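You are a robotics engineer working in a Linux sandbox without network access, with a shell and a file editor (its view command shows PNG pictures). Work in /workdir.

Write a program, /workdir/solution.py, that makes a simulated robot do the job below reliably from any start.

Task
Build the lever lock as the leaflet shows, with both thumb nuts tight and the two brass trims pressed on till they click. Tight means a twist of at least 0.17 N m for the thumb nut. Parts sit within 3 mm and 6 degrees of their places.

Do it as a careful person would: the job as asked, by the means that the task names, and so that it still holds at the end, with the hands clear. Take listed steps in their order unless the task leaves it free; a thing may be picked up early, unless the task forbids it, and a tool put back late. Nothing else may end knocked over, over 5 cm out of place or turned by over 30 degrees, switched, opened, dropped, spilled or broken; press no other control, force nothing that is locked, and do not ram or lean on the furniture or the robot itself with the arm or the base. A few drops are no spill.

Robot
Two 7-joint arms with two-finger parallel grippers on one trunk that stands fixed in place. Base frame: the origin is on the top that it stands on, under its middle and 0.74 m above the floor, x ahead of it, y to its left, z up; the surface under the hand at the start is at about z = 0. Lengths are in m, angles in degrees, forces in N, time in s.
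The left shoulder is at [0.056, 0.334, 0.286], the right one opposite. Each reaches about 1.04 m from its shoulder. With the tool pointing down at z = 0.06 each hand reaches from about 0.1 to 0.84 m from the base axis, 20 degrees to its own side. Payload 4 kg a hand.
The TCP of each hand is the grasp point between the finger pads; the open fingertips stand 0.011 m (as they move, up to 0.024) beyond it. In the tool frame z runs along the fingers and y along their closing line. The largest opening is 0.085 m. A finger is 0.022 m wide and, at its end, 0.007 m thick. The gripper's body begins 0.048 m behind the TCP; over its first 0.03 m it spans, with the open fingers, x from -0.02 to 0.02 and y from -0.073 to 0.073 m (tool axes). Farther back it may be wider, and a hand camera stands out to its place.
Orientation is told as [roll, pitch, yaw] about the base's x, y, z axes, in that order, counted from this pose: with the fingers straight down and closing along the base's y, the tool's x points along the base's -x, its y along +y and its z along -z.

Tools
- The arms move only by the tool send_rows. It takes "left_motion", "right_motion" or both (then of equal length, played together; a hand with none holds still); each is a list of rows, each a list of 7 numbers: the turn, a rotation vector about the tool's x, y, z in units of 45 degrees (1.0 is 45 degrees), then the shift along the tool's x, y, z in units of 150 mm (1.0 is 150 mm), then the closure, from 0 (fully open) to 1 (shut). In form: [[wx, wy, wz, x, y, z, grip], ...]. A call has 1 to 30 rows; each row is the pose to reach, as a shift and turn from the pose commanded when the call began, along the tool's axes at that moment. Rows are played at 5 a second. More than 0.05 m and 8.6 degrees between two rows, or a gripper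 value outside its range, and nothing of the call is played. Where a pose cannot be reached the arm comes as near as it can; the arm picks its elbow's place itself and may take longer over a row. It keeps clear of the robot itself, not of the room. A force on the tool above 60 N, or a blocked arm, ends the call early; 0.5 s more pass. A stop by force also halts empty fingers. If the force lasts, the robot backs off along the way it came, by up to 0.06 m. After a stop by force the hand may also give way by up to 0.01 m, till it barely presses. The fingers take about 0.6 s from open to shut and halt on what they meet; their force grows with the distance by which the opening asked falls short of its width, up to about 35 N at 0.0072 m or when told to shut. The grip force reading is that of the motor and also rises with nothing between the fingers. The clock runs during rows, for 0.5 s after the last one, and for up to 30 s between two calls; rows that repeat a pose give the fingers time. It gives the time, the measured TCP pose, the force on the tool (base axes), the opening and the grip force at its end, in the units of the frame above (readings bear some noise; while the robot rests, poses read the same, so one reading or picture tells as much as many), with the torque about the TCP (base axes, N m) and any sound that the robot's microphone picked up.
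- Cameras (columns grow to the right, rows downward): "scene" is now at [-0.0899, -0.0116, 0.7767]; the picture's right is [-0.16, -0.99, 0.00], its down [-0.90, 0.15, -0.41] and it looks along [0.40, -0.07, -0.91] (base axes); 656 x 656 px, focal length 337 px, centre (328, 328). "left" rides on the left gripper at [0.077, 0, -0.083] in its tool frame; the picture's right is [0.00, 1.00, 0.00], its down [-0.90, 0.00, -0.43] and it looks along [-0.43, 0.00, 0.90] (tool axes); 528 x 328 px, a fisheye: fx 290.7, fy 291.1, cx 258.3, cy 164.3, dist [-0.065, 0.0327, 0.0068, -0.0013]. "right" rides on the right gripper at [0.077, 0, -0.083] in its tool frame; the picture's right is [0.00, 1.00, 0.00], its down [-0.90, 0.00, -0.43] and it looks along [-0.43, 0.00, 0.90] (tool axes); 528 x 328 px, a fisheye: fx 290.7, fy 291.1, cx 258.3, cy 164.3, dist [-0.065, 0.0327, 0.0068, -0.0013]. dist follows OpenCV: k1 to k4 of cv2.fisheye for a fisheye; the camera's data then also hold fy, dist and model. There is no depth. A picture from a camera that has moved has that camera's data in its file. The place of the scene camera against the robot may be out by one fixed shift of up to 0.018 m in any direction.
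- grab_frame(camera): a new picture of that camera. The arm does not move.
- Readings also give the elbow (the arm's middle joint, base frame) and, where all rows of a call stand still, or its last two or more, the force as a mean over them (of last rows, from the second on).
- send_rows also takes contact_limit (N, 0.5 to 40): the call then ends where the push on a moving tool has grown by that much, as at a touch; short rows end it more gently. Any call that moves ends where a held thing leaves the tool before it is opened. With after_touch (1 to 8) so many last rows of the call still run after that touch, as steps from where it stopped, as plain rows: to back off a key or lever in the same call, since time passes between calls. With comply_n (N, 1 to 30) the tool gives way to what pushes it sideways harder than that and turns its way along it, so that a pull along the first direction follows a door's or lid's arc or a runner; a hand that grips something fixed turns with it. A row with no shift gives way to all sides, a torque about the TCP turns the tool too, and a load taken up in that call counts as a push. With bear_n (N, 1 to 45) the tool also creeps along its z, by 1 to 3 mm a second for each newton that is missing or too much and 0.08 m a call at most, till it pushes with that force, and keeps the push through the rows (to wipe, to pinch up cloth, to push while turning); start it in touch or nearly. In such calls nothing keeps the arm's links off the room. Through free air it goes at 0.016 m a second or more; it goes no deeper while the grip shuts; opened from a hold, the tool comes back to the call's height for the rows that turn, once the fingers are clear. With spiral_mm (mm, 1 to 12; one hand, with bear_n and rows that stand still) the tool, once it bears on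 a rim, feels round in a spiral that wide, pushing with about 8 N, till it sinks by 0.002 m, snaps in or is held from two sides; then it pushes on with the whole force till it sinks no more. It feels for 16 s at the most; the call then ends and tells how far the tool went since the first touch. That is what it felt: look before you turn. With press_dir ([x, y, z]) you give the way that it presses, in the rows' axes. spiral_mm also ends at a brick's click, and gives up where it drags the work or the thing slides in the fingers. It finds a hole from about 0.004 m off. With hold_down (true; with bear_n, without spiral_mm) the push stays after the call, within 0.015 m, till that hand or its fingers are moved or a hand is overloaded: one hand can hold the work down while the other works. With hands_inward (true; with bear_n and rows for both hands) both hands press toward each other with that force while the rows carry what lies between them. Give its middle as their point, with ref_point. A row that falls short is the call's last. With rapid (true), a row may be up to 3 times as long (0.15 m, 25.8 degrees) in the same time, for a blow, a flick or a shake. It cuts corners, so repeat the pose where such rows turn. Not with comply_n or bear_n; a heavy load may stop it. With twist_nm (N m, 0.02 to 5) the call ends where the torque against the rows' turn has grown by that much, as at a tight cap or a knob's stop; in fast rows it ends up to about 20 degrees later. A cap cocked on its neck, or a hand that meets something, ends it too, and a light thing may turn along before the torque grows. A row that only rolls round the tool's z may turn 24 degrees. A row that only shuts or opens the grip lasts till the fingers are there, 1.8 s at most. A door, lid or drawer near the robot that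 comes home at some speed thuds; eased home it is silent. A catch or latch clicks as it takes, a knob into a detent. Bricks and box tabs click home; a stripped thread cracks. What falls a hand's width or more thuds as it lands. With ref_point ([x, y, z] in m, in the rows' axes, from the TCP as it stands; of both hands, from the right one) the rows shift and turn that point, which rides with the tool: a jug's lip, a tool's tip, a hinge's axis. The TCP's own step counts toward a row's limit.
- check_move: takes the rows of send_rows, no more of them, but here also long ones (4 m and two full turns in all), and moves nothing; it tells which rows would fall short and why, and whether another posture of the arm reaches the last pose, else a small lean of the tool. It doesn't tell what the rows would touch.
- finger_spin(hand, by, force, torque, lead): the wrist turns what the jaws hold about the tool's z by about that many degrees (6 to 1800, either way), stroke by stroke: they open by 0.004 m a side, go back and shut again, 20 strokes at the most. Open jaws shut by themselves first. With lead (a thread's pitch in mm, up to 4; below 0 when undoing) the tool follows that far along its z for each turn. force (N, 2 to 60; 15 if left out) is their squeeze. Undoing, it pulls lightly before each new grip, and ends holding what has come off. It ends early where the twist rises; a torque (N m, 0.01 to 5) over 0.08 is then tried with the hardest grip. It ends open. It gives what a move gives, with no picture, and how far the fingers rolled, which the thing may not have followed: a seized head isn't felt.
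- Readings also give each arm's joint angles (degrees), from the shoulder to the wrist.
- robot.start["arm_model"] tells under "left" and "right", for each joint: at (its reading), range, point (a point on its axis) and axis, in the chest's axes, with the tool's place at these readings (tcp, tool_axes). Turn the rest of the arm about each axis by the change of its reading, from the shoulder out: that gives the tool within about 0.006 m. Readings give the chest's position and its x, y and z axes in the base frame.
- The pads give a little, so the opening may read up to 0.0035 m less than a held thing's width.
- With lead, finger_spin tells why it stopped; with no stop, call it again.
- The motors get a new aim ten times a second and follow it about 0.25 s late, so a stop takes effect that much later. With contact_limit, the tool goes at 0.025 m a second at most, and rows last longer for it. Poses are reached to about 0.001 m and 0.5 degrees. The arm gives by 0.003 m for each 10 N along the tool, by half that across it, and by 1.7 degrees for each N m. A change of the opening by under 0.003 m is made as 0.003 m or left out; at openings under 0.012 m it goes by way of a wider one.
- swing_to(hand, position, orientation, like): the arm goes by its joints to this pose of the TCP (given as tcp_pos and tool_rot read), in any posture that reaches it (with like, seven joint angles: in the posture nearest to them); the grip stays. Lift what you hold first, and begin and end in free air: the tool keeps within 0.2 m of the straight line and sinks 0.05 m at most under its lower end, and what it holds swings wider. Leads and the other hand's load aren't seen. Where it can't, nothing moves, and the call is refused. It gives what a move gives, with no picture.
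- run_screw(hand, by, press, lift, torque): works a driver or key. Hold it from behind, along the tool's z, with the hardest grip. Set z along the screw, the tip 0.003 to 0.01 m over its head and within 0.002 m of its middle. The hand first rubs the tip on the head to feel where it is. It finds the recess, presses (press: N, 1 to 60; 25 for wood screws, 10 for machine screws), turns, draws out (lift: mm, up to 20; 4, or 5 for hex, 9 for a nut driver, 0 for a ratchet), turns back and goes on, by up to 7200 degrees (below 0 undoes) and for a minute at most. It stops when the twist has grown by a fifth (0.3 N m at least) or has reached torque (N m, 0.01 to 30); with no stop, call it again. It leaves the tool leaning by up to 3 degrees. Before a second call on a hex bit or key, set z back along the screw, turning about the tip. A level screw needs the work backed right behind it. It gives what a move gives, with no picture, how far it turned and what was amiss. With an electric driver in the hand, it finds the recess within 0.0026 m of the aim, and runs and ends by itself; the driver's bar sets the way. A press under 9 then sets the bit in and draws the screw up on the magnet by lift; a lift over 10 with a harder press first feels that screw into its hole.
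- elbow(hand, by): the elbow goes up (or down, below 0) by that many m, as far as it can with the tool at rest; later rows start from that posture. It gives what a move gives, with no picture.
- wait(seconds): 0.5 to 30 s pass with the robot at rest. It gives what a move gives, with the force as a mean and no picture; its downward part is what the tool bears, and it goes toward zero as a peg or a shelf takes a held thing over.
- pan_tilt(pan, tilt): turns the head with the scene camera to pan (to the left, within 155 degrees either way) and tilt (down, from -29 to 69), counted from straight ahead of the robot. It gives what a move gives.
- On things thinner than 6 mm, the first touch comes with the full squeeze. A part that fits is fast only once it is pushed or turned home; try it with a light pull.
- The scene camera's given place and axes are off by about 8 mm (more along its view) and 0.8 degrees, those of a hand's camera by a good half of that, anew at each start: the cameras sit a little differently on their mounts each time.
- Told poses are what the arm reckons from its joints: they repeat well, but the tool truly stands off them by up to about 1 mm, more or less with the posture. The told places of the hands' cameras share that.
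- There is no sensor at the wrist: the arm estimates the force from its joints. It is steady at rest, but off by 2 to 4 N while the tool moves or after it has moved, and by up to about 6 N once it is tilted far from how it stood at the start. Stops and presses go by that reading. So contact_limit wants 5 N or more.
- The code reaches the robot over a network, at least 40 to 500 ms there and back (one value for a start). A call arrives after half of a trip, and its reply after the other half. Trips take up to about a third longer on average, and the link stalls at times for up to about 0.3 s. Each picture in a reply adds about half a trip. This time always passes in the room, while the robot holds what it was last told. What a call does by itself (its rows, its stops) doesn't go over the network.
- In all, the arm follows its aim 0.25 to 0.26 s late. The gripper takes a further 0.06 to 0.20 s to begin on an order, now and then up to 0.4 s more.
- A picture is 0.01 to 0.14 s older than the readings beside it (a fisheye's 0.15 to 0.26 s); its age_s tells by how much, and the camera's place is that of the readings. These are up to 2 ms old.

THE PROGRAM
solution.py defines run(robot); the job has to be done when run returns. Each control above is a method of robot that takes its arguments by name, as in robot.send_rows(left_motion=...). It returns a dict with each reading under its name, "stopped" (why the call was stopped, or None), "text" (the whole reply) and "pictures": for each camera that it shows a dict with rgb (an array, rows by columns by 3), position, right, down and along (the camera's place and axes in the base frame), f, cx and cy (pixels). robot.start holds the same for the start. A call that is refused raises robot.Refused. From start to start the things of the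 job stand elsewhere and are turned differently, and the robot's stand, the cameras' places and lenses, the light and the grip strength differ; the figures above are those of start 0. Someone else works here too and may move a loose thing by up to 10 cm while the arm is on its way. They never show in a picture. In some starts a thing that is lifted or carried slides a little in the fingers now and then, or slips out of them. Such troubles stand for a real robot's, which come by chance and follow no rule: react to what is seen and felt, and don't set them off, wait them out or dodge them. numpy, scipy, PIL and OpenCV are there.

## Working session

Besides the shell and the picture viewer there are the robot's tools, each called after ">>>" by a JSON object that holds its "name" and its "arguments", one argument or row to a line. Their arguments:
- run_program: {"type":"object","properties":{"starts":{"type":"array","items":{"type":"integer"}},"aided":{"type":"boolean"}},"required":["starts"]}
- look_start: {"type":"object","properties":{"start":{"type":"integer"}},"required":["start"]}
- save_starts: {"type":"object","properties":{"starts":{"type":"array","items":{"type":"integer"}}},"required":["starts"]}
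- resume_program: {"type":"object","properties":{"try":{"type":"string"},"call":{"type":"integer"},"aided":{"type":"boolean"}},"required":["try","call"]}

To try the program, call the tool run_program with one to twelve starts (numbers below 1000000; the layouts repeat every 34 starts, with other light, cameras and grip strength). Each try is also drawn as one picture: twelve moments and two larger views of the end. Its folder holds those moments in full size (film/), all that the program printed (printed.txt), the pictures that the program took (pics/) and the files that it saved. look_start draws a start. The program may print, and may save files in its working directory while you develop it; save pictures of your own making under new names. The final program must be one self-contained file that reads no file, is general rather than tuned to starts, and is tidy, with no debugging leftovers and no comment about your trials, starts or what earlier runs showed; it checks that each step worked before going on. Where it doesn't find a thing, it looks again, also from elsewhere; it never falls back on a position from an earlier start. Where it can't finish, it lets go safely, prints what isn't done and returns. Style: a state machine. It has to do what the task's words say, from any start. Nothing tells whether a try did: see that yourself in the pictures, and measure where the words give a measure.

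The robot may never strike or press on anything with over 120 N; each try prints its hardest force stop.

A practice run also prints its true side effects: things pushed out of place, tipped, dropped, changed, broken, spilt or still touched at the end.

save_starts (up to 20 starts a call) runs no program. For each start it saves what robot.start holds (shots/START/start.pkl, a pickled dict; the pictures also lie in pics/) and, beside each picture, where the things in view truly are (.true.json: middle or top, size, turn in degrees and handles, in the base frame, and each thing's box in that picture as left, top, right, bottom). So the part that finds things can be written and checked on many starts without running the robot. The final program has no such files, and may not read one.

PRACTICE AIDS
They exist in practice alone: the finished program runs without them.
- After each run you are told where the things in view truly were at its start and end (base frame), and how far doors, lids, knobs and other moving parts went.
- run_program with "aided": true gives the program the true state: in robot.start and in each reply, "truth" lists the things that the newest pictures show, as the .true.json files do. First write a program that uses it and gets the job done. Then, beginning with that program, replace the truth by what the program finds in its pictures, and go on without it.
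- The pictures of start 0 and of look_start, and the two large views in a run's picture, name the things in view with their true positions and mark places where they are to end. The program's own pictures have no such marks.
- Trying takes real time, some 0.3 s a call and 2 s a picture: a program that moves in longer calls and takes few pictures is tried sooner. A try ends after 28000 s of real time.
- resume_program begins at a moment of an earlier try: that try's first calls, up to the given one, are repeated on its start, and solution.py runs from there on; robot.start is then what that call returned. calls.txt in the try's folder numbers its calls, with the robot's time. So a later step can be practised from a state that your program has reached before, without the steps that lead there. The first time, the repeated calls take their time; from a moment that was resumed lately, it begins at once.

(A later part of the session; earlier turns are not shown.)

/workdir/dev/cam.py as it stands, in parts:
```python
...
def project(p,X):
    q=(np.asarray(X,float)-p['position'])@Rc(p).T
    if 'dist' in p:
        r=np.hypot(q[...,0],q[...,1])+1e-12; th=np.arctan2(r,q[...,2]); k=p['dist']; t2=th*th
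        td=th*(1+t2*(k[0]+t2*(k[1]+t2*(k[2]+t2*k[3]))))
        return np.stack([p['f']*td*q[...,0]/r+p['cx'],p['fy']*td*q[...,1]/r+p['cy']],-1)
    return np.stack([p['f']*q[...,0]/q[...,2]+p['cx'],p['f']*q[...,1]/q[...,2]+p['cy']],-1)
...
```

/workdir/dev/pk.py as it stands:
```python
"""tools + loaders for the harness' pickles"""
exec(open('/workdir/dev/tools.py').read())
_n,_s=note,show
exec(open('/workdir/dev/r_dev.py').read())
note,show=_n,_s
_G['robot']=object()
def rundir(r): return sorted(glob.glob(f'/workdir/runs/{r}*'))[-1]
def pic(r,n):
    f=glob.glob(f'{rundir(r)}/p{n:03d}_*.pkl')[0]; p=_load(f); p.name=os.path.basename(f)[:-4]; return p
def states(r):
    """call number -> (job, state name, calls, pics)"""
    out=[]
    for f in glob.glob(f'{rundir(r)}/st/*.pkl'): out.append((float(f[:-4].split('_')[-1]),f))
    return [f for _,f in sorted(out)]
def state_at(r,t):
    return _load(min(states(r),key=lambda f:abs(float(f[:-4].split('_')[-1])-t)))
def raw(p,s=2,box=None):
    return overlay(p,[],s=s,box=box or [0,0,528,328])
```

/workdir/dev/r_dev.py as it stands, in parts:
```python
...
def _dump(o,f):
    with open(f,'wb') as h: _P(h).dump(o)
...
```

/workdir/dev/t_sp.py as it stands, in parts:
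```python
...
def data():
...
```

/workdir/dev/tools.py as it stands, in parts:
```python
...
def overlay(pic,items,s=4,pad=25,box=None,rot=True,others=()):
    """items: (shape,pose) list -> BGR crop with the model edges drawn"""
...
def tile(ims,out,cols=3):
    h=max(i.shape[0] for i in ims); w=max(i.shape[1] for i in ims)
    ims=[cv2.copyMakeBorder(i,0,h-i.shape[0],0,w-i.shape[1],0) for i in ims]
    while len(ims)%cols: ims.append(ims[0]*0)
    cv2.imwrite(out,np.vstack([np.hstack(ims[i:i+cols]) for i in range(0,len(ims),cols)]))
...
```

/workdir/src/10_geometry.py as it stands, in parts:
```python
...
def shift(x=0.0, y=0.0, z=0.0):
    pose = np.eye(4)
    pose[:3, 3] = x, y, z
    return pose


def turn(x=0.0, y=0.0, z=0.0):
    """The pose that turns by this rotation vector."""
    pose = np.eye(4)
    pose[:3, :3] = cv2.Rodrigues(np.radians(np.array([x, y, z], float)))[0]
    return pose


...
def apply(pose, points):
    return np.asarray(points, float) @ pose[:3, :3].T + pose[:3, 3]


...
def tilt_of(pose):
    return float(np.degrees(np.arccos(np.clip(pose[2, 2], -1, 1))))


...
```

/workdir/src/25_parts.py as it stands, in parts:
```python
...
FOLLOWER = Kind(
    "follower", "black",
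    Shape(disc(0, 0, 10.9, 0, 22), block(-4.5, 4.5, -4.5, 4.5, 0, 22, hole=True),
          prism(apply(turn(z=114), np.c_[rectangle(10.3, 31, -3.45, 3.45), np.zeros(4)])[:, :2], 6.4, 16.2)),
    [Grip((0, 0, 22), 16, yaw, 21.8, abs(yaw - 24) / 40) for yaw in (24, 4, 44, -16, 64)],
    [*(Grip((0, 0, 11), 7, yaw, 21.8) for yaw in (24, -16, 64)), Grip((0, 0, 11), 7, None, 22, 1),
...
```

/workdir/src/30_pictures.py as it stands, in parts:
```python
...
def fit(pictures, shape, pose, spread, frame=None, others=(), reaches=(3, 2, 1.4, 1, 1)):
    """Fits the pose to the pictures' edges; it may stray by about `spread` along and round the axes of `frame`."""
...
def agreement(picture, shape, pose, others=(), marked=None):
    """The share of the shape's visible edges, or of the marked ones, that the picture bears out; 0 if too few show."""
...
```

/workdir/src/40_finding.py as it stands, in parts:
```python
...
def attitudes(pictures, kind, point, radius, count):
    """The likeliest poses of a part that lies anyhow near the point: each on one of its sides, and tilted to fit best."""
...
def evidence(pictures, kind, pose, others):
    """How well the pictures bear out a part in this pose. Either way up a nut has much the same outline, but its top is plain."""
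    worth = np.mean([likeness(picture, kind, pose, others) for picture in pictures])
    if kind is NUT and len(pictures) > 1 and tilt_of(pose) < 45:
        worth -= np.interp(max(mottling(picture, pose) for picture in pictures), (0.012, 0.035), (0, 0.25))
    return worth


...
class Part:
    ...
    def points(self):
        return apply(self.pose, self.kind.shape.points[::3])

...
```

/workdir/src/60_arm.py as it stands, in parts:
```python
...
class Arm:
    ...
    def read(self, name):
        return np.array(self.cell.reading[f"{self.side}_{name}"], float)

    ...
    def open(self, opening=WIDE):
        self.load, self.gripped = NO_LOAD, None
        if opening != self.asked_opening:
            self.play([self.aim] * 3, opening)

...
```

```bash
cd /workdir && cat src/30_pictures.py; cat dev/r_dev.py
```

```text
# ----------------------------------------------------------------------------------------------
# Pictures, and fitting shapes to their edges
# ----------------------------------------------------------------------------------------------

GAMMA = 2.2

# For each colour: the hue's middle and half-width, where saturation and brightness fade in and out,
# and the contrast with its surroundings that a thing of this colour shows.
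COLOURS = {
    "brass": (57, 23, (0.04, 0.09, 2, 3), (25, 50, 300, 301), 0.22),
    "orange": (11, 11, (0.25, 0.38, 2, 3), (70, 110, 300, 301), 0.3),
    "red": (1, 12, (0.5, 0.65, 2, 3), (50, 80, 300, 301), 0.1),
    "blue": (212, 14, (0.55, 0.72, 2, 3), (70, 100, 300, 301), 0.1),
    "yellow": (47, 11, (0.1, 0.55, 2, 3), (70, 110, 300, 301), 0.1),
    "green": (145, 22, (0.4, 0.6, 2, 3), (45, 70, 300, 301), 0.1),
    "purple": (280, 25, (0.3, 0.5, 2, 3), (45, 70, 300, 301), 0.1),
    "white": (0, 360, (-1, 0, 0.2, 0.33), (70, 110, 300, 301), 0.25),
    "steel": (0, 360, (-1, 0, 0.2, 0.36), (40, 70, 300, 301), 0.25),
    "black": (0, 360, (-1, 0, 2, 3), (-1, 0, 85, 135), 0.3),
    "coil": (0, 360, (-1, 0, 0.25, 0.42), (40, 70, 300, 301), 0.18),
}


class Picture:
    """One frame with its camera; `pose` is the camera's place as far as it is known."""

    def __init__(self, data, camera, tool=None, opening=WIDE):
        self.camera, self.tool, self.opening = camera, tool, opening
        self.fingers = [] if tool is None else [(FINGER, pose) for pose in finger_poses(tool, opening)]
        self.rgb = np.asarray(data["rgb"])
        self.image = self.rgb.astype(np.float32)
        self.focal = np.array([data["f"], data.get("fy", data["f"])], float)
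        self.centre = np.array([data["cx"], data["cy"]], float)
        self.fisheye = np.array(data["dist"], float) if data.get("model") == "fisheye" else None
        axes = np.array([data["right"], data["down"], data["along"]], float).T
        self.told = shift(*np.array(data["position"], float) * 1000)
        self.told[:3, :3] = Rotation.from_matrix(axes).as_matrix()
        self.pose = self.told.copy()
        self.balls, self.tints = NO_LOAD, {}

    @property
    def eye(self):
        return self.pose[:3, 3]

    @property
    def grain(self):
        """How many mm of the bench under the camera a pixel spans."""
        return self.eye[2] / self.focal[0]

    def _bend(self, angle):
        k, square = self.fisheye, angle * angle
        return 1 + square * (k[0] + square * (k[1] + square * (k[2] + square * k[3])))

    def pixels(self, local):
        """Pixels of points given in the camera's axes."""
        if self.fisheye is None:
            return local[..., :2] / np.maximum(local[..., 2:], 1e-3) * self.focal + self.centre
        off = length(local[..., :2]) + 1e-9
        angle = np.minimum(np.arctan2(off, local[..., 2]), 1.5)
        return local[..., :2] * (angle * self._bend(angle) / off)[..., None] * self.focal + self.centre

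    def project(self, points):
        return self.pixels(apply(inverse(self.pose), points))

    def inside(self, pixels, border=2):
        size = np.array(self.rgb.shape[1::-1])
        return np.all((pixels >= border) & (pixels <= size - 1 - border), -1)

    def sample(self, pixels):
        flat = pixels.reshape(-1, pixels.shape[-2], 2).astype(np.float32)
        colours = cv2.remap(self.image, flat, None, cv2.INTER_LINEAR, borderMode=cv2.BORDER_REPLICATE)
        return colours.reshape(*pixels.shape[:-1], 3)

    def visible(self, shape, pose, others=()):
        """Indices of the shape's edge points in plain sight, and which of them are outlines."""
        index, outline = shape.visible(apply(inverse(pose), self.eye))
        shown = self.shows(apply(pose, shape.points[index]), others)
        return index[shown], outline[shown]

    def shows(self, points, others=()):
        """Which points are in the picture and hidden neither by the fingers nor by the other shapes."""
        shown = self.inside(self.project(points), 3)
        shown[shown] = ~hidden_by((*self.fingers, *others), points[shown], self.eye)
        return shown

    def normals(self, points, tangents):
        pixels = self.project(points)
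        along = unit(self.project(points + 0.1 * tangents) - pixels)
        return pixels, np.c_[along[:, 1], -along[:, 0]]

    def edges_near(self, pixels, normals, reach):
        """For each pixel, the signed distance to the likeliest edge across it, and its strength."""
        half = int(2 * (2 * reach + 1.5))
        steps = np.arange(-half, half + 1) / 2
        line = pixels[:, None] + normals[:, None] * steps[:, None]
        side = np.c_[-normals[:, 1], normals[:, 0]][:, None]
        colours = (self.sample(line) + self.sample(line + side) + self.sample(line - side)) / 3
        light = 255 * (colours / 255) ** GAMMA
        slope = light[:, 2:] - light[:, :-2] + 0.5 * np.pad(light[:, 4:] - light[:, :-4], ((0, 0), (1, 1), (0, 0)))
        strength = length(slope) / 2
        before, here, after = strength[:, :-2], strength[:, 1:-1], strength[:, 2:]
        level = colours[:, 2:-2].max(2) + 10
        plain = here * np.sqrt(128 / (level + 20)) / (GAMMA * (level / 255) ** (GAMMA - 1))
        steps = steps[2:-2]
        worth = np.where((here >= before) & (here > after), plain, 0) * np.exp(-0.5 * (steps / reach) ** 2)
        pick = np.arange(len(pixels)), worth.argmax(1)
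        a, b, c = before[pick], here[pick], after[pick]
        offset = steps[pick[1]] + 0.25 * (a - c) / np.minimum(a - 2 * b + c, -1e-6)
        return offset, np.where(worth[pick] > 0, plain[pick], 0)

    def edge_field(self):
        """Each pixel's edge direction as a doubled angle, of length 0 (flat) to 1 (a clear edge)."""
        smooth = cv2.GaussianBlur(self.image, (0, 0), 0.6)
        gx, gy = (cv2.Sobel(smooth, cv2.CV_32F, *order, scale=0.125) for order in ((1, 0), (0, 1)))
        xx, yy, xy = (gx * gx).sum(2), (gy * gy).sum(2), (gx * gy).sum(2)
        faint = 0.3 * (smooth.max(2) + 30)
        return np.dstack([xx - yy, 2 * xy]) / (xx + yy + faint)[..., None]

    def tint(self, colour):
        """For each pixel, from 0 to 1, how well it fits a small thing of this colour."""
        if colour and colour not in self.tints:
            image = self._wires[0] if colour == "coil" else self._smooth
            hue, saturation, value = cv2.split(cv2.cvtColor(image, cv2.COLOR_RGB2HSV))
            middle, width, vivid, bright, stands_out = COLOURS[colour]
            wood = hue[(hue > 15) & (hue < 38) & (saturation > 0.25)]
            if colour == "brass":
                middle += (np.median(wood) if len(wood) > 0.03 * hue.size else 25) - 29
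            tint = np.clip(0.5 + (width - np.abs(wrap(hue - middle))) / 5, 0, 1)
            tint *= np.interp(saturation, vivid, (0, 1, 1, 0)) * np.interp(value, bright, (0, 1, 1, 0))
            contrast = np.interp((self._blackness if colour == "black" else self._contrast) / stands_out, (0.5, 1), (0, 1))
            if colour == "coil":
                contrast = np.maximum(self._wires[1], np.interp(self.grain, (0.7, 1), (0, 0.7)) * contrast)
            self.tints[colour] = (tint * contrast).astype(np.float32)
        return self.tints.get(colour)

    def _smooth(self):
        return cv2.GaussianBlur(self.image, (0, 0), 0.7)

    def _contrast(self):
        """How much each pixel differs from the most similar ground near it."""
        ground = np.log(cv2.medianBlur(self.rgb, 2 * min(int(38 / self.grain), 70) + 1) + np.float32(15))
        own, reach = np.log(self._smooth + 15), int(14 / self.grain)
        return np.min([length(own - np.roll(ground, step, (0, 1))) for step in itertools.product((-reach, reach), repeat=2)], 0)

    def _blackness(self):
        """How much darker and greyer each pixel is than the ground near it."""
        light = self._smooth.mean(2) + 15
        chroma = np.ptp(cv2.GaussianBlur(self.image, (0, 0), 1.0), axis=2) / (self._smooth.max(2) + 15)
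        ground_light, ground_chroma = (cv2.resize(percentile_filter(layer[::8, ::8], rank, min(int(11 / self.grain), 20)), light.shape[::-1])
                                       for layer, rank in ((light, 25), (chroma, 40)))
        return 0.7 * np.maximum(np.log(ground_light / light), 0) + 1.5 * np.maximum(ground_chroma - chroma, 0)

    def _wires(self):
        """The colour of fine bright lines, and from 0 to 1 how clearly they alternate with dark ones."""
        reach = int(2.2 / self.grain + 0.9)
        kernel = cv2.getStructuringElement(cv2.MORPH_ELLIPSE, (2 * reach + 1, 2 * reach + 1))
        bright, dark = (cv2.morphologyEx(self.image, way, kernel) for way in (cv2.MORPH_CLOSE, cv2.MORPH_OPEN))
        above, below = (cv2.GaussianBlur(a.mean(2), (0, 0), 0.6 * reach) for a in (bright - self.image, self.image - dark))
        return bright, np.interp(np.minimum(above, below) / (self.image.mean(2) + 60), (0.018, 0.035), (0, 1))

    def levelled(self, grain):
        """The picture as a coarser camera at the same place would take it looking straight down."""
        half = 160
        level = Picture({"rgb": np.zeros((2 * half, 2 * half, 3), np.uint8), "f": self.eye[2] / grain, "cx": half, "cy": half,
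                         "right": (1, 0, 0), "down": (0, -1, 0), "along": -UP, "position": self.eye / 1000}, self.camera)
        pixels = self.project(level.on_plane(np.dstack(np.mgrid[:2 * half, :2 * half][::-1]).astype(float), 0))
        level.image = self.sample(pixels)
        level.edge_field *= self.inside(pixels, 4)[..., None]
        return level

    def silhouette(self, shape, pose, corner=(0, 0), size=None):
        """A mask of the shape, in the whole picture or in a window of it."""
        mask = np.zeros(self.rgb.shape[:2] if size is None else size[::-1], np.uint8)
        for rings, hole in shape.solids:
            rings = np.round((self.project(apply(pose @ inverse(shape.drawn), rings)) - corner) * 16).astype(np.int32)
            if hole:
                cv2.fillPoly(mask, [rings[-1]], 0, shift=4)
                continue
            ahead = np.roll(rings, -1, 1)
            for polygon in (*rings, *np.stack([rings[:-1], ahead[:-1], ahead[1:], rings[1:]], 2).reshape(-1, 4, 2)):
                cv2.fillPoly(mask, [polygon], 1, shift=4)
        return mask

    def on_plane(self, pixels, z):
        """Where the rays through these pixels meet the level plane at height z."""
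        rays = np.concatenate([(pixels - self.centre) / self.focal, np.ones_like(pixels[..., :1])], -1)
        if self.fisheye is not None:
            angle = bent = length(rays[..., :2]) + 1e-9
            for _ in range(6):
                angle = bent / self._bend(angle)
            rays[..., 2] = bent / np.tan(angle)
        rays = rays @ self.pose[:3, :3].T
        return self.eye + rays * (z - self.eye[2]) / np.minimum(rays[..., 2:], -1e-3)


def edge_equations(picture, shape, pose, frame, index, reach):
    """Normal equations for the small motion, in `frame`, that lays the shape's edges on the picture's."""
    points = apply(pose, shape.points[index])
    pixels, normals = picture.normals(points, shape.tangents[index] @ pose[:3, :3].T)
    offset, strength = picture.edges_near(pixels, normals, reach)
    weight = np.clip(strength / 15, 0, 1) ** 2 / (1 + (offset / (0.4 * reach)) ** 2) ** 2
    pull = np.sum((picture.project(points + 0.01 * frame[:3, :3].T[:, None]) - pixels) * normals, 2).T / 0.01
    slopes = np.c_[pull, np.radians(np.cross(apply(inverse(frame), points), pull))]
    weight *= min(1.0, 150 / len(index)) / (0.5 * reach) ** 2
    return slopes.T @ (slopes * weight[:, None]), slopes.T @ (weight * offset)


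def fit(pictures, shape, pose, spread, frame=None, others=(), reaches=(3, 2, 1.4, 1, 1)):
    """Fits the pose to the pictures' edges; it may stray by about `spread` along and round the axes of `frame`."""
    frame = shift(*pose[:3, 3]) if frame is None else frame
    prior = np.diag(1 / np.maximum(spread, 1e-3) ** 2)
    held, total = inverse(frame) @ pose, np.zeros(6)
    for count, reach in enumerate(reaches):
        if count % 3 == 0:
            shown = [picture.visible(shape, pose, others)[0] for picture in pictures]
        matrix, pull = prior.copy(), -prior @ total
        for picture, index in zip(pictures, shown):
            if len(index) > 5:
                more, harder = edge_equations(picture, shape, pose, frame @ shift(*total[:3]), index, reach)
                matrix, pull = matrix + more, pull + harder
        total += np.linalg.solve(matrix, pull)
        pose = frame @ nudge(total) @ held
    return pose


def agreement(picture, shape, pose, others=(), marked=None):
    """The share of the shape's visible edges, or of the marked ones, that the picture bears out; 0 if too few show."""
    index, outline = picture.visible(shape, pose, others)
    if marked is not None:
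        index, outline = index[marked[index]], outline[marked[index]]
    if len(index) < 12:
        return 0.0
    pixels, normals = picture.normals(apply(pose, shape.points[index]), shape.tangents[index] @ pose[:3, :3].T)
    offset, strength = picture.edges_near(pixels, normals, 1.0)
    good = np.clip(strength / 12, 0, 1) * np.exp(-0.5 * (offset / 0.7) ** 2)
    return float(np.average(good, weights=np.where(outline, 1.0, 0.4)))


def doubled(normals):
    return np.c_[normals[:, 0] ** 2 - normals[:, 1] ** 2, 2 * normals[:, 0] * normals[:, 1]]


def match(picture, shape, poses, radius, tint=None):
    """Slides the shape in each pose over the picture, by up to `radius` mm; gives scores and poses, best first.

    `tint` tells for each pixel, from 0 to 1, how well it fits the shape's colour."""
    layers = picture.edge_field if tint is None else np.dstack([picture.edge_field, tint])
    found = []
    for pose in poses:
        eye = apply(inverse(pose), picture.eye)
        index, outline = shape.visible(eye)
        pixels, normals = picture.normals(apply(pose, shape.points[index]), shape.tangents[index] @ pose[:3, :3].T)
        middle = apply(pose, shape.points.mean(0))
        scale = picture.focal[0] / length(middle - picture.eye)
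        slide, rim = int(radius * scale) + 1, max(2, int(2.5 * scale))
        corner = np.floor(pixels.min(0)).astype(int) - rim - 1
        size = np.ceil(pixels.max(0)).astype(int) - corner + rim + 2
        if size.max() > 2 * layers.shape[1]:
            continue
        weights = np.where(outline, 1.0, 0.4)
        template = np.zeros((size[1], size[0], layers.shape[2]), np.float32)
        cells = np.round(pixels - corner).astype(int)
        np.add.at(template[..., :2], (cells[:, 1], cells[:, 0]), doubled(normals) * (weights / weights.sum())[:, None])
        if tint is not None:
            body = picture.silhouette(shape, pose, corner, size)
            around = cv2.dilate(body, np.ones((2 * rim + 1, 2 * rim + 1), np.uint8)) - body
            template[..., 2] = 0.7 * body / body.sum() - 0.5 * around / around.sum()
        origin = np.float32([[1, 0, slide - corner[0]], [0, 1, slide - corner[1]]])
        window = cv2.warpAffine(layers, origin, tuple(map(int, size + 2 * slide)), flags=cv2.INTER_NEAREST)
        _, score, _, best = cv2.minMaxLoc(cv2.matchTemplate(window, template, cv2.TM_CCORR))
        moved = picture.on_plane(picture.project(middle) + best - slide, middle[2])
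        found.append((score, shift(*(moved - middle)) @ pose))
    return sorted(found, key=lambda item: -item[0])


def slides(picture, shape, pose, frame):
    """The likeliest poses of a held thing that may have slid along the pads and turned between them."""
    index, outline = picture.visible(shape, pose)
    if len(index) < 12:
        return []
    index, outline = (column[::len(index) // 200 + 1] for column in (index, outline))
    steps = np.arange(-12, 13) * 0.75
    shifts = np.array(list(itertools.product(steps, [0], steps)))
    found = []
    for angle in range(-24, 25, 3):
        turned = frame @ turn(y=angle) @ inverse(frame) @ pose
        points = apply(turned, shape.points[index])
        _, normals = picture.normals(points, shape.tangents[index] @ turned[:3, :3].T)
        pixels = picture.project(points + (shifts @ frame[:3, :3].T)[:, None]).astype(np.float32)
        field = cv2.remap(picture.edge_field, pixels, None, cv2.INTER_LINEAR)
        scores = np.average(np.sum(field * doubled(normals), 2), 1, np.where(outline, 1.0, 0.4))
        found.append((scores.max(), shift(*frame[:3, :3] @ shifts[scores.argmax()]) @ turned))
    return [pose for _, pose in sorted(found, key=lambda item: -item[0])[:3]]


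def measure_mount(frames, guess=None):
    """The hand camera's place in the tool's axes, from frames that show the wide open pads; and the fit's worth."""
    pictures = [Picture(frame, "hand") for frame in frames]
    camera = DOWN @ CAMERA_MOUNT
    for picture in pictures:
        picture.pose = camera
    if guess is None:
        grid = itertools.product((-6, -2, 2, 6), (-6, -2, 2, 6), range(-15, 16, 2))
        starts = [tool for _, tool in match(pictures[0], PADS, [shift(*camera[:3, :3] @ p) @ DOWN for p in grid], 3)[:5]]
    else:
        starts = [camera @ inverse(guess)]
    fits = []
    for tool in starts:
        roots = [(PAD_ROOTS, tool)]
        tool = fit(pictures, PADS, tool, [5, 5, 5, 1, 1, 1], others=roots, reaches=(3, 2, 2, 1.4, 1, 1, 1, 1, 1))
        fits.append((np.mean([agreement(picture, PADS, tool, roots) for picture in pictures]), tool))
    worth, tool = max(fits, key=lambda item: item[0])
    return inverse(tool) @ camera, worth


# ---- development harness ----
import pickle, glob, os, json, traceback
np.set_printoptions(precision=2,suppress=True,linewidth=200)
_G=dict(n=0,calls=0,pic=0,job=None,state='')
_KINDS={K.name:K for K in [s[0] for s in STEPS]+BOARDS}
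def _fmt(a):
    if isinstance(a,(float,np.floating)): return '%.2f'%a
    if isinstance(a,np.ndarray): return '['+' '.join('%.2f'%x for x in a.ravel())+']'
    return str(a)
def note(*a):
    with open('log.txt','a') as f: f.write('%d %.0fs '%(_G['calls'],_G.get('t',0))+' '.join(map(_fmt,a))+'\n')
def show(pic,items,s=3):
    im=cv2.resize(np.ascontiguousarray(pic.rgb[:,:,::-1]),None,fx=s,fy=s,interpolation=cv2.INTER_CUBIC)
    for k,(sh,T) in enumerate(items):
        idx,_=pic.visible(sh,T,[o for o in items if o[0] is not sh])
        for q in pic.project(apply(T,sh.points[idx]))*s+(s-1)/2:
            cv2.circle(im,tuple(np.round(q*16).astype(int)),9,[(0,255,0),(255,0,255),(0,0,255),(255,255,0)][k%4],-1,cv2.LINE_AA,4)
    cv2.imwrite('o%03d_%s.jpg'%(_G['pic'],_G['state']),cv2.rotate(im,cv2.ROTATE_180),[1,88])
class _P(pickle.Pickler):
    def persistent_id(self,o):
        if isinstance(o,Kind): return ('K',o.name)
        if o is _G['robot']: return ('R',)
        if isinstance(o,type) and globals().get(o.__name__) is o and o.__module__==Job.__module__: return ('T',o.__name__)
        if isinstance(o,Shape):
            for k,v in globals().items():
                if v is o: return ('T',k)
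            for k,v in _KINDS.items():
                if v.shape is o: return ('S',k)
    def reducer_override(self,o):
        if isinstance(o,Picture):
            d={k:v for k,v in vars(o).items() if k in('camera','tool','opening','fingers','rgb','focal','centre','fisheye','told','pose','balls')}
            d['tints']={}
            return object.__new__,(Picture,),d
        return NotImplemented
class _U(pickle.Unpickler):
    def persistent_load(self,p):
        return _KINDS[p[1]] if p[0]=='K' else _G['robot'] if p[0]=='R' else _KINDS[p[1]].shape if p[0]=='S' else globals()[p[1]]
Picture.image=functools.cached_property(lambda s:s.rgb.astype(np.float32)); Picture.image.__set_name__(Picture,'image')
def _dump(o,f):
    with open(f,'wb') as h: _P(h).dump(o)
def _load(f):
    with open(f,'rb') as h: return _U(h).load()
_call=Cell.call
def _logged(self,name,**k):
    try: r=_call(self,name,**k)
    except NoWay as e: note('REFUSED',name,e,{a:np.round(b,3).tolist() if a!='hand' else b for a,b in k.items() if 'motion' not in a}); raise
    finally: _G['calls']+=1
    _G['t']=r.get('time_s',_G.get('t',0)); _G['last']=r
    extra=[l for l in r.get('text','').split('\n') if not l.startswith(('left','right','time_s','chest','head pan','taken','stopped','strokes','fingers rolled'))]
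    if r.get('stopped') and 'as much as was asked' not in r['stopped'] or extra: note('!!',name,r.get('stopped'),extra)
    with open('text.txt','a') as f: f.write('#%d %s %s\n%s\n'%(_G['calls'],name,{a:b for a,b in k.items() if 'motion' not in a},r.get('text','')))
    return r
Cell.call=_logged
_play=Arm.play
def _played(self,poses,*a,**k):
    r=_play(self,poses,*a,**k)
    with open('aims.txt','a') as f: f.write(json.dumps([_G['calls'],self.side,bool(r),poses[-1].tolist(),self.tool.tolist(),self.joints.tolist(),self.read('ft_force').tolist()])+'\n')
    return r
Arm.play=_played
_look=Arm.look
def _saved(self):
    p=_look(self); _G['pic']+=1; _dump(p,'p%03d_%s.pkl'%(_G['pic'],_G['state'])); return p
Arm.look=_saved
def _key(r): return '%.4f_%.4f_%.1f'%(sum(r['left_tcp_pos']),sum(r['right_tcp_pos']),r['time_s'])
def _hook(job,state):
    _G['state']=state.__name__; _G['job']=job
    if _G.get('last') and job.bench:
        keep=job.cell.reading; job.cell.reading={k:v for k,v in keep.items() if k not in('pictures','truth')}
        os.makedirs('st',exist_ok=True); f='st/%s.pkl'%_key(keep)
        if not os.path.exists(f): _dump((job,state.__name__,_G['calls'],_G['pic']),f)
        job.cell.reading=keep
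    note('>>',state.__name__,len(job.bench.fitted) if job.bench else '')
def _wrap(name):
    f=getattr(Job,name)
    @functools.wraps(f)
    def g(self,*a):
        if _G.get('depth'): return f(self,*a)
        _hook(self,g); t0=time.process_time(); _G['depth']=1
        try:
            if STOP(self,name): return None
            return f(self,*a)
        except (Trouble,Stuck) as e: note('TROUBLE',name,e); raise
        except Exception: note('EXCEPTION',traceback.format_exc()); raise
        finally:
            _G['depth']=0
            if time.process_time()-t0>8: note('cpu',time.process_time()-t0)
    setattr(Job,name,g)
def STOP(job,name): return False
_run=run
def run(robot):
    _G['robot']=robot
    for n in STATES: _wrap(n)
    try:
        if robot.start['time_s']>0.5:
            num=lambda k:np.array(list(map(float,k.split('_'))))*(100,100,1)
            f=min(sorted(glob.glob('/workdir/runs/*_%s/st/*.pkl'%os.getcwd().split('_')[-1]),reverse=True),key=lambda f:round(length(num(os.path.basename(f)[:-4])-num(_key(robot.start))),1))
            note('key',_key(robot.start))
            job,name,_G['calls'],_G['pic']=_load(f); job.cell.reading=robot.start; note('resumed',f)
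            job.run(RESUME(job,name))
        else: _run(robot)
    except Exception: note(traceback.format_exc()); print(traceback.format_exc()[-600:])
def RESUME(job,name): return getattr(job,name)
STATES='find_case survey seek examine accept note_slip pass_over choose approach grasp gauge carry align insert screw centre press release inspect note_done recover set_down give_up finish'.split()
```

```bash
cd /workdir && export OMP_NUM_THREADS=1 && grep -l "" runs/*/log.txt | while read f; do awk -v f=$f '/ plan /{k=$4} /examined/{print f, k, $0}' $f; done | grep follower | cut -c1-200; cat dev/t_re.py; cat dev/tools.py | head -60
```

```text
runs/027_start181/log.txt follower 205 449s examined 0.78 [289.37 -120.15 35.34] [-6.05 15.11 -1.17] 70.70 [16.11 75.31]
runs/027_start181/log.txt follower 235 516s examined 0.80 [257.43 48.24 10.03] [3.88 -2.27 -2.68] 89.67 [188.56 90.70]
runs/027_start181/log.txt follower 266 580s examined 0.72 [237.45 46.74 10.65] [-16.09 -3.77 -9.33] 90.19 [192.10 112.05]
runs/027_start181/log.txt follower 299 644s examined 0.80 [241.94 43.96 10.65] [-11.60 -6.55 -9.33] 89.89 [188.14 111.42]
runs/027_start189/log.txt follower 148 321s examined 0.70 [374.37 177.38 11.27] [35.01 -122.94 -40.15] 180.00 [203.55 180.00]
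runs/027_start189/log.txt follower 185 387s examined 0.66 [358.43 228.01 12.25] [15.34 9.14 -9.65] 1.91 [151.11 115.16]
runs/027_start193/log.txt follower 153 378s examined 0.66 [447.47 -6.00 30.63] [11.92 -0.04 -5.92] 89.52 [11.84 124.66]
runs/027_start193/log.txt follower 160 392s examined 0.64 [447.39 -6.55 33.51] [-0.08 -0.55 2.88] 90.56 [11.41 136.79]
runs/027_start193/log.txt follower 167 407s examined 0.64 [447.42 -5.68 32.53] [0.04 0.86 -0.98] 90.40 [11.48 126.52]
runs/027_start193/log.txt follower 174 422s examined 0.70 [447.63 -6.13 30.25] [0.21 -0.45 -2.28] 89.73 [12.09 124.74]
runs/028_start219/log.txt follower 124 285s examined 0.59 [188.38 16.87 37.04] [28.07 -343.52 26.04] 149.77 [48.30 150.56]
runs/028_start219/log.txt follower 139 338s examined 0.52 [39.77 -165.86 27.99] [-21.30 -0.84 2.82] 109.49 [277.36 110.85]
runs/028_start219/log.txt follower 154 391s examined 0.32 [234.42 -252.07 73.94] [201.19 -81.71 47.81] 89.96 [321.96 91.26]
runs/028_start219/log.txt follower 161 424s examined 0.33 [53.14 -178.13 23.53] [0.82 0.27 -0.00] 89.52 [280.83 120.68]
runs/028_start219/log.txt follower 175 487s examined 0.46 [147.14 182.28 55.98] [-13.99 -180.33 44.98] 90.48 [128.43 174.19]
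runs/028_start219/log.txt follower 196 537s examined 0.37 [239.23 115.42 49.25] [91.81 -66.94 -6.73] 117.03 [69.87 154.83]
runs/028_start219/log.txt follower 207 587s examined 0.39 [234.69 34.57 54.20] [92.30 -61.47 0.04] 37.46 [54.89 104.54]
runs/028_start219/log.txt follower 215 615s examined 0.38 [242.82 147.43 54.29] [4.69 3.80 2.72] 87.85 [98.36 128.43]
runs/028_start219/log.txt follower 223 643s examined 0.37 [202.70 158.49 66.56] [58.34 79.18 9.75] 122.14 [99.81 138.86]
runs/028_start219/log.txt follower 235 685s examined 0.45 [235.77 25.34 44.02] [88.28 -86.88 -1.91] 136.18 [58.54 136.80]
runs/028_start219/log.txt follower 242 709s examined 0.46 [142.71 41.18 53.22] [-82.91 8.32 -3.46] 88.04 [59.60 126.34]
runs/028_start219/log.txt follower 259 756s examined 0.47 [146.55 42.33 52.10] [4.76 0.77 -1.12] 54.10 [55.48 93.88]
runs/028_start219/log.txt follower 278 805s examined 0.40 [234.20 24.47 47.26] [87.90 -18.08 -4.84] 85.27 [58.69 130.02]
runs/028_start219/log.txt follower 286 831s examined 0.25 [226.54 -243.57 87.38] [181.39 -90.00 55.25] 86.92 [314.69 108.64]
runs/028_start219/log.txt follower 298 873s examined 0.32 [186.58 2.79 57.07] [127.87 170.75 32.00] 16.28 [66.68 158.20]
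runs/028_start219/log.txt follower 305 914s examined 0.72 [159.99 363.12 11.09] [1.07 -2.85 0.01] 1.10 [301.12 5.47]
runs/029_start279/log.txt follower 128 321s examined 0.81 [403.03 631.41 11.32] [-3.67 6.22 0.31] 0.00 [289.93 85.21]
runs/030_start306/log.txt follower 183 387s examined 0.83 [76.76 79.25 10.70] [0.47 -0.78 -0.30] 0.07 [307.60 164.17]
runs/030_start309/log.txt follower 153 292s examined 0.76 [290.58 650.73 11.01] [-4.08 3.18 -0.28] 0.47 [287.96 35.89]
runs/030_start315/log.txt follower 159 350s examined 0.50 [449.11 14.18 37.96] [16.17 20.50 1.44] 164.87 [26.20 175.49]
runs/030_start315/log.txt follower 166 386s examined 0.52 [448.89 13.78 37.95] [1.12 15.49 -4.62] 164.69 [25.75 174.93]
runs/030_start315/log.txt follower 173 413s examined 0.47 [448.79 13.30 38.12] [-4.87 11.74 -2.93] 165.40 [25.36 176.92]
runs/030_start315/log.txt follower 181 424s examined 0.43 [474.85 -17.31 42.30] [117.40 -54.49 -9.25] 65.63 [44.47 164.79]
runs/030_start315/log.txt follower 188 458s examined 0.31 [477.19 -5.14 56.90] [8.38 -48.60 9.05] 95.25 [50.19 176.93]
runs/030_start315/log.txt follower 195 493s examined 0.34 [335.57 42.94 53.99] [-16.01 0.41 13.01] 94.36 [110.69 123.28]
runs/030_start315/log.txt follower 203 525s examined 0.31 [357.85 -30.77 66.36] [-118.70 -73.45 26.85] 56.66 [85.56 56.67]
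runs/032_start12/log.txt follower 32 109s examined 0.87 [72.81 -118.54 11.34] [1.48 -0.56 0.29] 0.00 [380.93 97.36]
runs/033_start399/log.txt follower 197 406s examined 0.60 [141.77 -174.33 10.97] [10.04 -11.60 -0.04] 180.00 [159.33 180.00]
runs/033_start399/log.txt follower 238 513s examined 0.78 [142.60 -174.71 11.14] [39.39 -14.81 -11.45] 179.15 [158.61 179.84]
runs/033_start399/log.txt follower 280 618s examined 0.76 [79.68 -152.82 11.46] [-23.53 7.08 -10.18] 0.90 [216.75 1.13]
# re-run identify offline on the saved examine states: t_re.py RUNGLOB steps...
exec(open('/workdir/dev/pk.py').read())
LOG=[]
def note(*a): LOG.append(' '.join(map(_fmt,a)))
steps=list(map(int,sys.argv[2:]))
for d in sorted(glob.glob('runs/'+sys.argv[1])):
    R=os.path.basename(d)
    if not os.path.exists(d+'/log.txt'): continue
    L=open(d+'/log.txt').read().split('\n')
    for i,l in enumerate(L):
        w=l.split()
        if len(w)==5 and w[2:4]==['>>','examine'] and int(w[4]) in steps:
            job,name,c,n=state_at(R,float(w[1][:-1]))
            P=[pic(R,n+k) for k in (1,2) if glob.glob(f'{d}/p{n+k:03d}_examine.pkl')]
            old=next((x for x in L[i:i+12] if ' examined ' in x),'')
            part=([q for q in job.bench.of_kind(job.kind) if q.strayed] or [None])[0]
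            if not P or not part: print(R,w[1],'skip',name); continue
            LOG.clear(); f=job.bench.identify(P,part)
            print(R[-3:],w[1],'p%d'%(n+1),job.kind.name,'%.2f'%f.worth,f.middle.round(),'tilt %.0f'%job.kind.tilt(f.pose),LOG,'| was',old.split('examined')[-1][:80],flush=True)
import sys, os, glob, pickle, time
sys.path.insert(0,'/workdir/dev')
for _f in sorted(glob.glob('/workdir/src/[1-8]*.py')):
    exec(compile(open(_f).read(),_f,'exec'))
np.set_printoptions(precision=2,suppress=True,linewidth=200)
def load(f,usecam=True):
    p=pickle.load(open(f,'rb'))
    T=np.eye(4); T[:3,:3]=p['R']; T[:3,3]=p['tcp']*1000
    pic=Picture(p,p['hand'],T,p['width']*1000); pic.name=os.path.basename(f)[:-4]
    return pic
def overlay(pic,items,s=4,pad=25,box=None,rot=True,others=()):
    """items: (shape,pose) list -> BGR crop with the model edges drawn"""
    uvs=[]
    for sh,T in items:
        idx,_=pic.visible(sh,T,[o for o in list(items)+list(others) if o[0] is not sh])
        uvs.append(pic.project(apply(T,sh.points[idx])))
    if box is None:
        a=np.concatenate(uvs); c=(a.min(0)+a.max(0))/2 if len(a) else np.array([260,160])
        if np.ndim(pad): h=np.array(pad)
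        else: h=(a.max(0)-a.min(0))/2+pad
        box=[*np.round(c-h).astype(int),*(np.round(c-h).astype(int)+np.round(2*h).astype(int))]
    M=np.array([[s,0,-box[0]*s+(s-1)/2],[0,s,-box[1]*s+(s-1)/2]],float)
    im=cv2.warpAffine(np.ascontiguousarray(pic.rgb[:,:,::-1]),M,(int((box[2]-box[0])*s),int((box[3]-box[1])*s)),flags=cv2.INTER_CUBIC)
    for k,uv in enumerate(uvs):
        for q in uv@M[:,:2].T+M[:,2]:
            cv2.circle(im,tuple(np.round(q*16).astype(int)),10,[(0,255,0),(255,0,255),(0,0,255),(255,255,0)][k%4],-1,cv2.LINE_AA,4)
    if rot: im=cv2.rotate(im,cv2.ROTATE_180)
    cv2.putText(im,getattr(pic,'name',''),(3,14),0,0.5,(0,255,255),1)
    return im
def tile(ims,out,cols=3):
    h=max(i.shape[0] for i in ims); w=max(i.shape[1] for i in ims)
    ims=[cv2.copyMakeBorder(i,0,h-i.shape[0],0,w-i.shape[1],0) for i in ims]
    while len(ims)%cols: ims.append(ims[0]*0)
    cv2.imwrite(out,np.vstack([np.hstack(ims[i:i+cols]) for i in range(0,len(ims),cols)]))
def rectify(pic,T,x0,x1,y0,y1,res=0.1,grid=5):
    u,v=np.meshgrid(np.arange(x0,x1,res),np.arange(y1,y0,-res))
    m=pic.project(apply(T,np.stack([u,v,0*u],-1))).astype(np.float32)
    im=cv2.remap(np.ascontiguousarray(pic.rgb[:,:,::-1]),m[...,0],m[...,1],cv2.INTER_CUBIC)
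    if grid:
        for x in range(int(np.ceil(x0/grid)*grid),int(x1)+1,grid):
            for y in range(int(np.ceil(y0/grid)*grid),int(y1)+1,grid):
                cv2.circle(im,(round((x-x0)/res),round((y1-y)/res)),3 if x==0 and y==0 else 1,(0,0,255) if x%10==0 and y%10==0 else (0,255,0),-1)
            if x%10==0: cv2.putText(im,str(x),(round((x-x0)/res)-8,im.shape[0]-3),0,0.4,(255,255,0),1)
        for y in range(int(np.ceil(y0/10)*10),int(y1)+1,10): cv2.putText(im,str(y),(1,round((y1-y)/res)+4),0,0.4,(255,255,0),1)
    cv2.putText(im,getattr(pic,'name',''),(30,14),0,0.5,(0,255,255),1)
    return im
def mount(x): return shift(77,0,-83)@nudge(x)@shift(-77,0,83)@MOUNT0
MOUNT0=np.eye(4); MOUNT0[:3,:3]=np.array([[0,1,0],[-.9026,0,-.4305],[-.4305,0,.9026]]).T; MOUNT0[:3,3]=[77,0,-83]
def survey(k):
    f=sorted(glob.glob(f'/workdir/runs/*_start{k}/survey.pkl'))[-1]; d=pickle.load(open(f,'rb')); pics=[]
    for q in d['pics']:
        p=Picture.__new__(Picture); p.__dict__.update(q); p.image=p.rgb.astype(np.float32)
        p.balls=NO_LOAD; p.tints={}; p.fingers=[(FINGER,pose) for pose in finger_poses(p.tool,p.opening)]; p.pose=p.tool@d['mounts'][p.camera]; pics.append(p)
    return pics,d['case']
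def truth(k):
    import json
    return json.load(open(glob.glob(f'/workdir/shots/{k%34}/pics/*scene.true.json')[0]))['things']
SURVEYS=[0,2,4,33,35,37]+list(range(39,67))
NAMES={'latch bolt':LATCH,'latch spring':SPRING,'latch follower':FOLLOWER,'snib slide':SNIB,'dead bolt':DEAD_BOLT,'key barrel':BARREL,'spacer sleeve':SLEEVE,'clear lock plate':COVER,'spindle knob':KNOB,'lever key':KEY,'thumb nut':NUT,'knob rose':ROUND_TRIM,**{l.name+' plate':l for l in LEVERS}}
def true_poses(k,things=None):
```

```bash
cd /workdir && export OMP_NUM_THREADS=1 && cat > /tmp/tf.py <<'E'
exec(open('/workdir/dev/pk.py').read())
K=FOLLOWER
ax=np.array([np.cos(np.radians(114)),np.sin(np.radians(114)),0])
over=shift(0,0,11)@turn(*ax*180)@shift(0,0,-11)
marked=cdist(K.shape.points,apply(over,K.shape.points)).min(1)>0.75
print(marked.sum(),len(marked), K.shape.points[marked].min(0),K.shape.points[marked].max(0))
cases=[('033_start399',406),('033_start399',513),('033_start399',618),('027_start189',321),('027_start189',387),('028_start219',914),('029_start279',321),('030_start306',387),('030_start309',292),('032_start12',109),('030_start315',350),('027_start181',449),('027_start181',516)]
ims=[]; data=[]
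for R,t in cases:
    L=open(f'runs/{R}/log.txt').read().split('\n')
    l=next(l for l in L if f' {t}s examined' in l); call=int(l.split()[0])
    # picture numbers: count grab_frame calls on hands up to this call
    n=0
    for x in open(f'runs/{R}/text.txt'):
        if x.startswith('#') and 'grab_frame' in x and 'scene' not in x and int(x[1:].split()[0])<=call: n+=1
    try: P=[pic(R,n-1),pic(R,n)]
    except Exception as e: print(R,t,'no pics',n); continue
    mid=np.array(l.split('[')[1].split(']')[0].split(),float); 
    best=None
    for plain,tilted in attitudes(P,K,mid,12,4):
        for T in (plain,tilted):
            for _ in range(2): T=fit(P,K.shape,T,[3,3,3,6,6,6],shift(*apply(T,K.middle)))
            w=evidence(P,K,T,[])
            if best is None or w>best[0]: best=w,T
    A=best[1]; B=fit(P,K.shape,A@over,[1,1,0.3,1,1,2],shift(*apply(A,K.middle)))
    if tilt_of(A)>tilt_of(B): A,B=B,A
    print(R,t,[p.name for p in P],'tilt %.0f/%.0f'%(tilt_of(A),tilt_of(B)),'ev',np.array([evidence(P,K,T,[]) for T in (A,B)]),'marked',np.array([[agreement(p,K.shape,T,(),marked) for p in P] for T in (A,B)]).ravel(),flush=True)
    data.append((R,t,P,A,B))
    for p in P:
        ims+= [overlay(p,[],s=4,box=[*(p.project(mid)-38).astype(int),*((p.project(mid)-38).astype(int)+76)])]
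_dump(data,'/tmp/foll.pkl')
tile(ims,'v/m.png',6)
E
python /tmp/tf.py
```

```text
112 1052 [-4.5 -4.5  0. ] [ 4.5  4.5 22. ]
033_start399 406 ['p028_examine', 'p029_examine'] tilt 88/93 ev [0.58 0.59] marked [0.   0.83 0.   0.88]
033_start399 513 ['p031_examine', 'p032_examine'] tilt 2/178 ev [0.78 0.76] marked [0.55 0.48 0.22 0.17]
033_start399 618 ['p034_examine', 'p035_examine'] tilt 1/179 ev [0.72 0.78] marked [0.12 0.22 0.69 0.64]
027_start189 321 ['p020_examine', 'p021_examine'] tilt 2/178 ev [0.73 0.76] marked [0.16 0.47 0.76 0.51]
027_start189 387 ['p023_examine', 'p024_examine'] tilt 1/179 ev [0.7  0.67] marked [0.64 0.23 0.17 0.1 ]
028_start219 914 ['p068_seek', 'p069_examine'] tilt 4/176 ev [0.72 0.73] marked [0.09 0.13 0.07 0.07]
029_start279 321 ['p016_examine', 'p017_examine'] tilt 1/179 ev [0.76 0.73] marked [0.46 0.77 0.18 0.21]
030_start306 387 ['p024_examine', 'p025_examine'] tilt 1/178 ev [0.76 0.72] marked [0.6  0.38 0.31 0.17]
030_start309 292 ['p019_examine', 'p020_examine'] tilt 2/178 ev [0.69 0.68] marked [0.58 0.5  0.29 0.27]
032_start12 109 ['p007_examine', 'p008_examine'] tilt 1/179 ev [0.81 0.78] marked [0.51 0.71 0.25 0.15]
030_start315 350 ['p027_examine', 'p028_examine'] tilt 15/165 ev [0.43 0.5 ] marked [0.17 0.04 0.61 0.09]
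027_start181 449 ['p027_examine', 'p028_examine'] tilt 71/109 ev [0.77 0.77] marked [0.34 0.39 0.42 0.52]
027_start181 516 ['p030_examine', 'p031_examine'] tilt 90/90 ev [0.78 0.79] marked [0.05 0.33 0.06 0.29]
```

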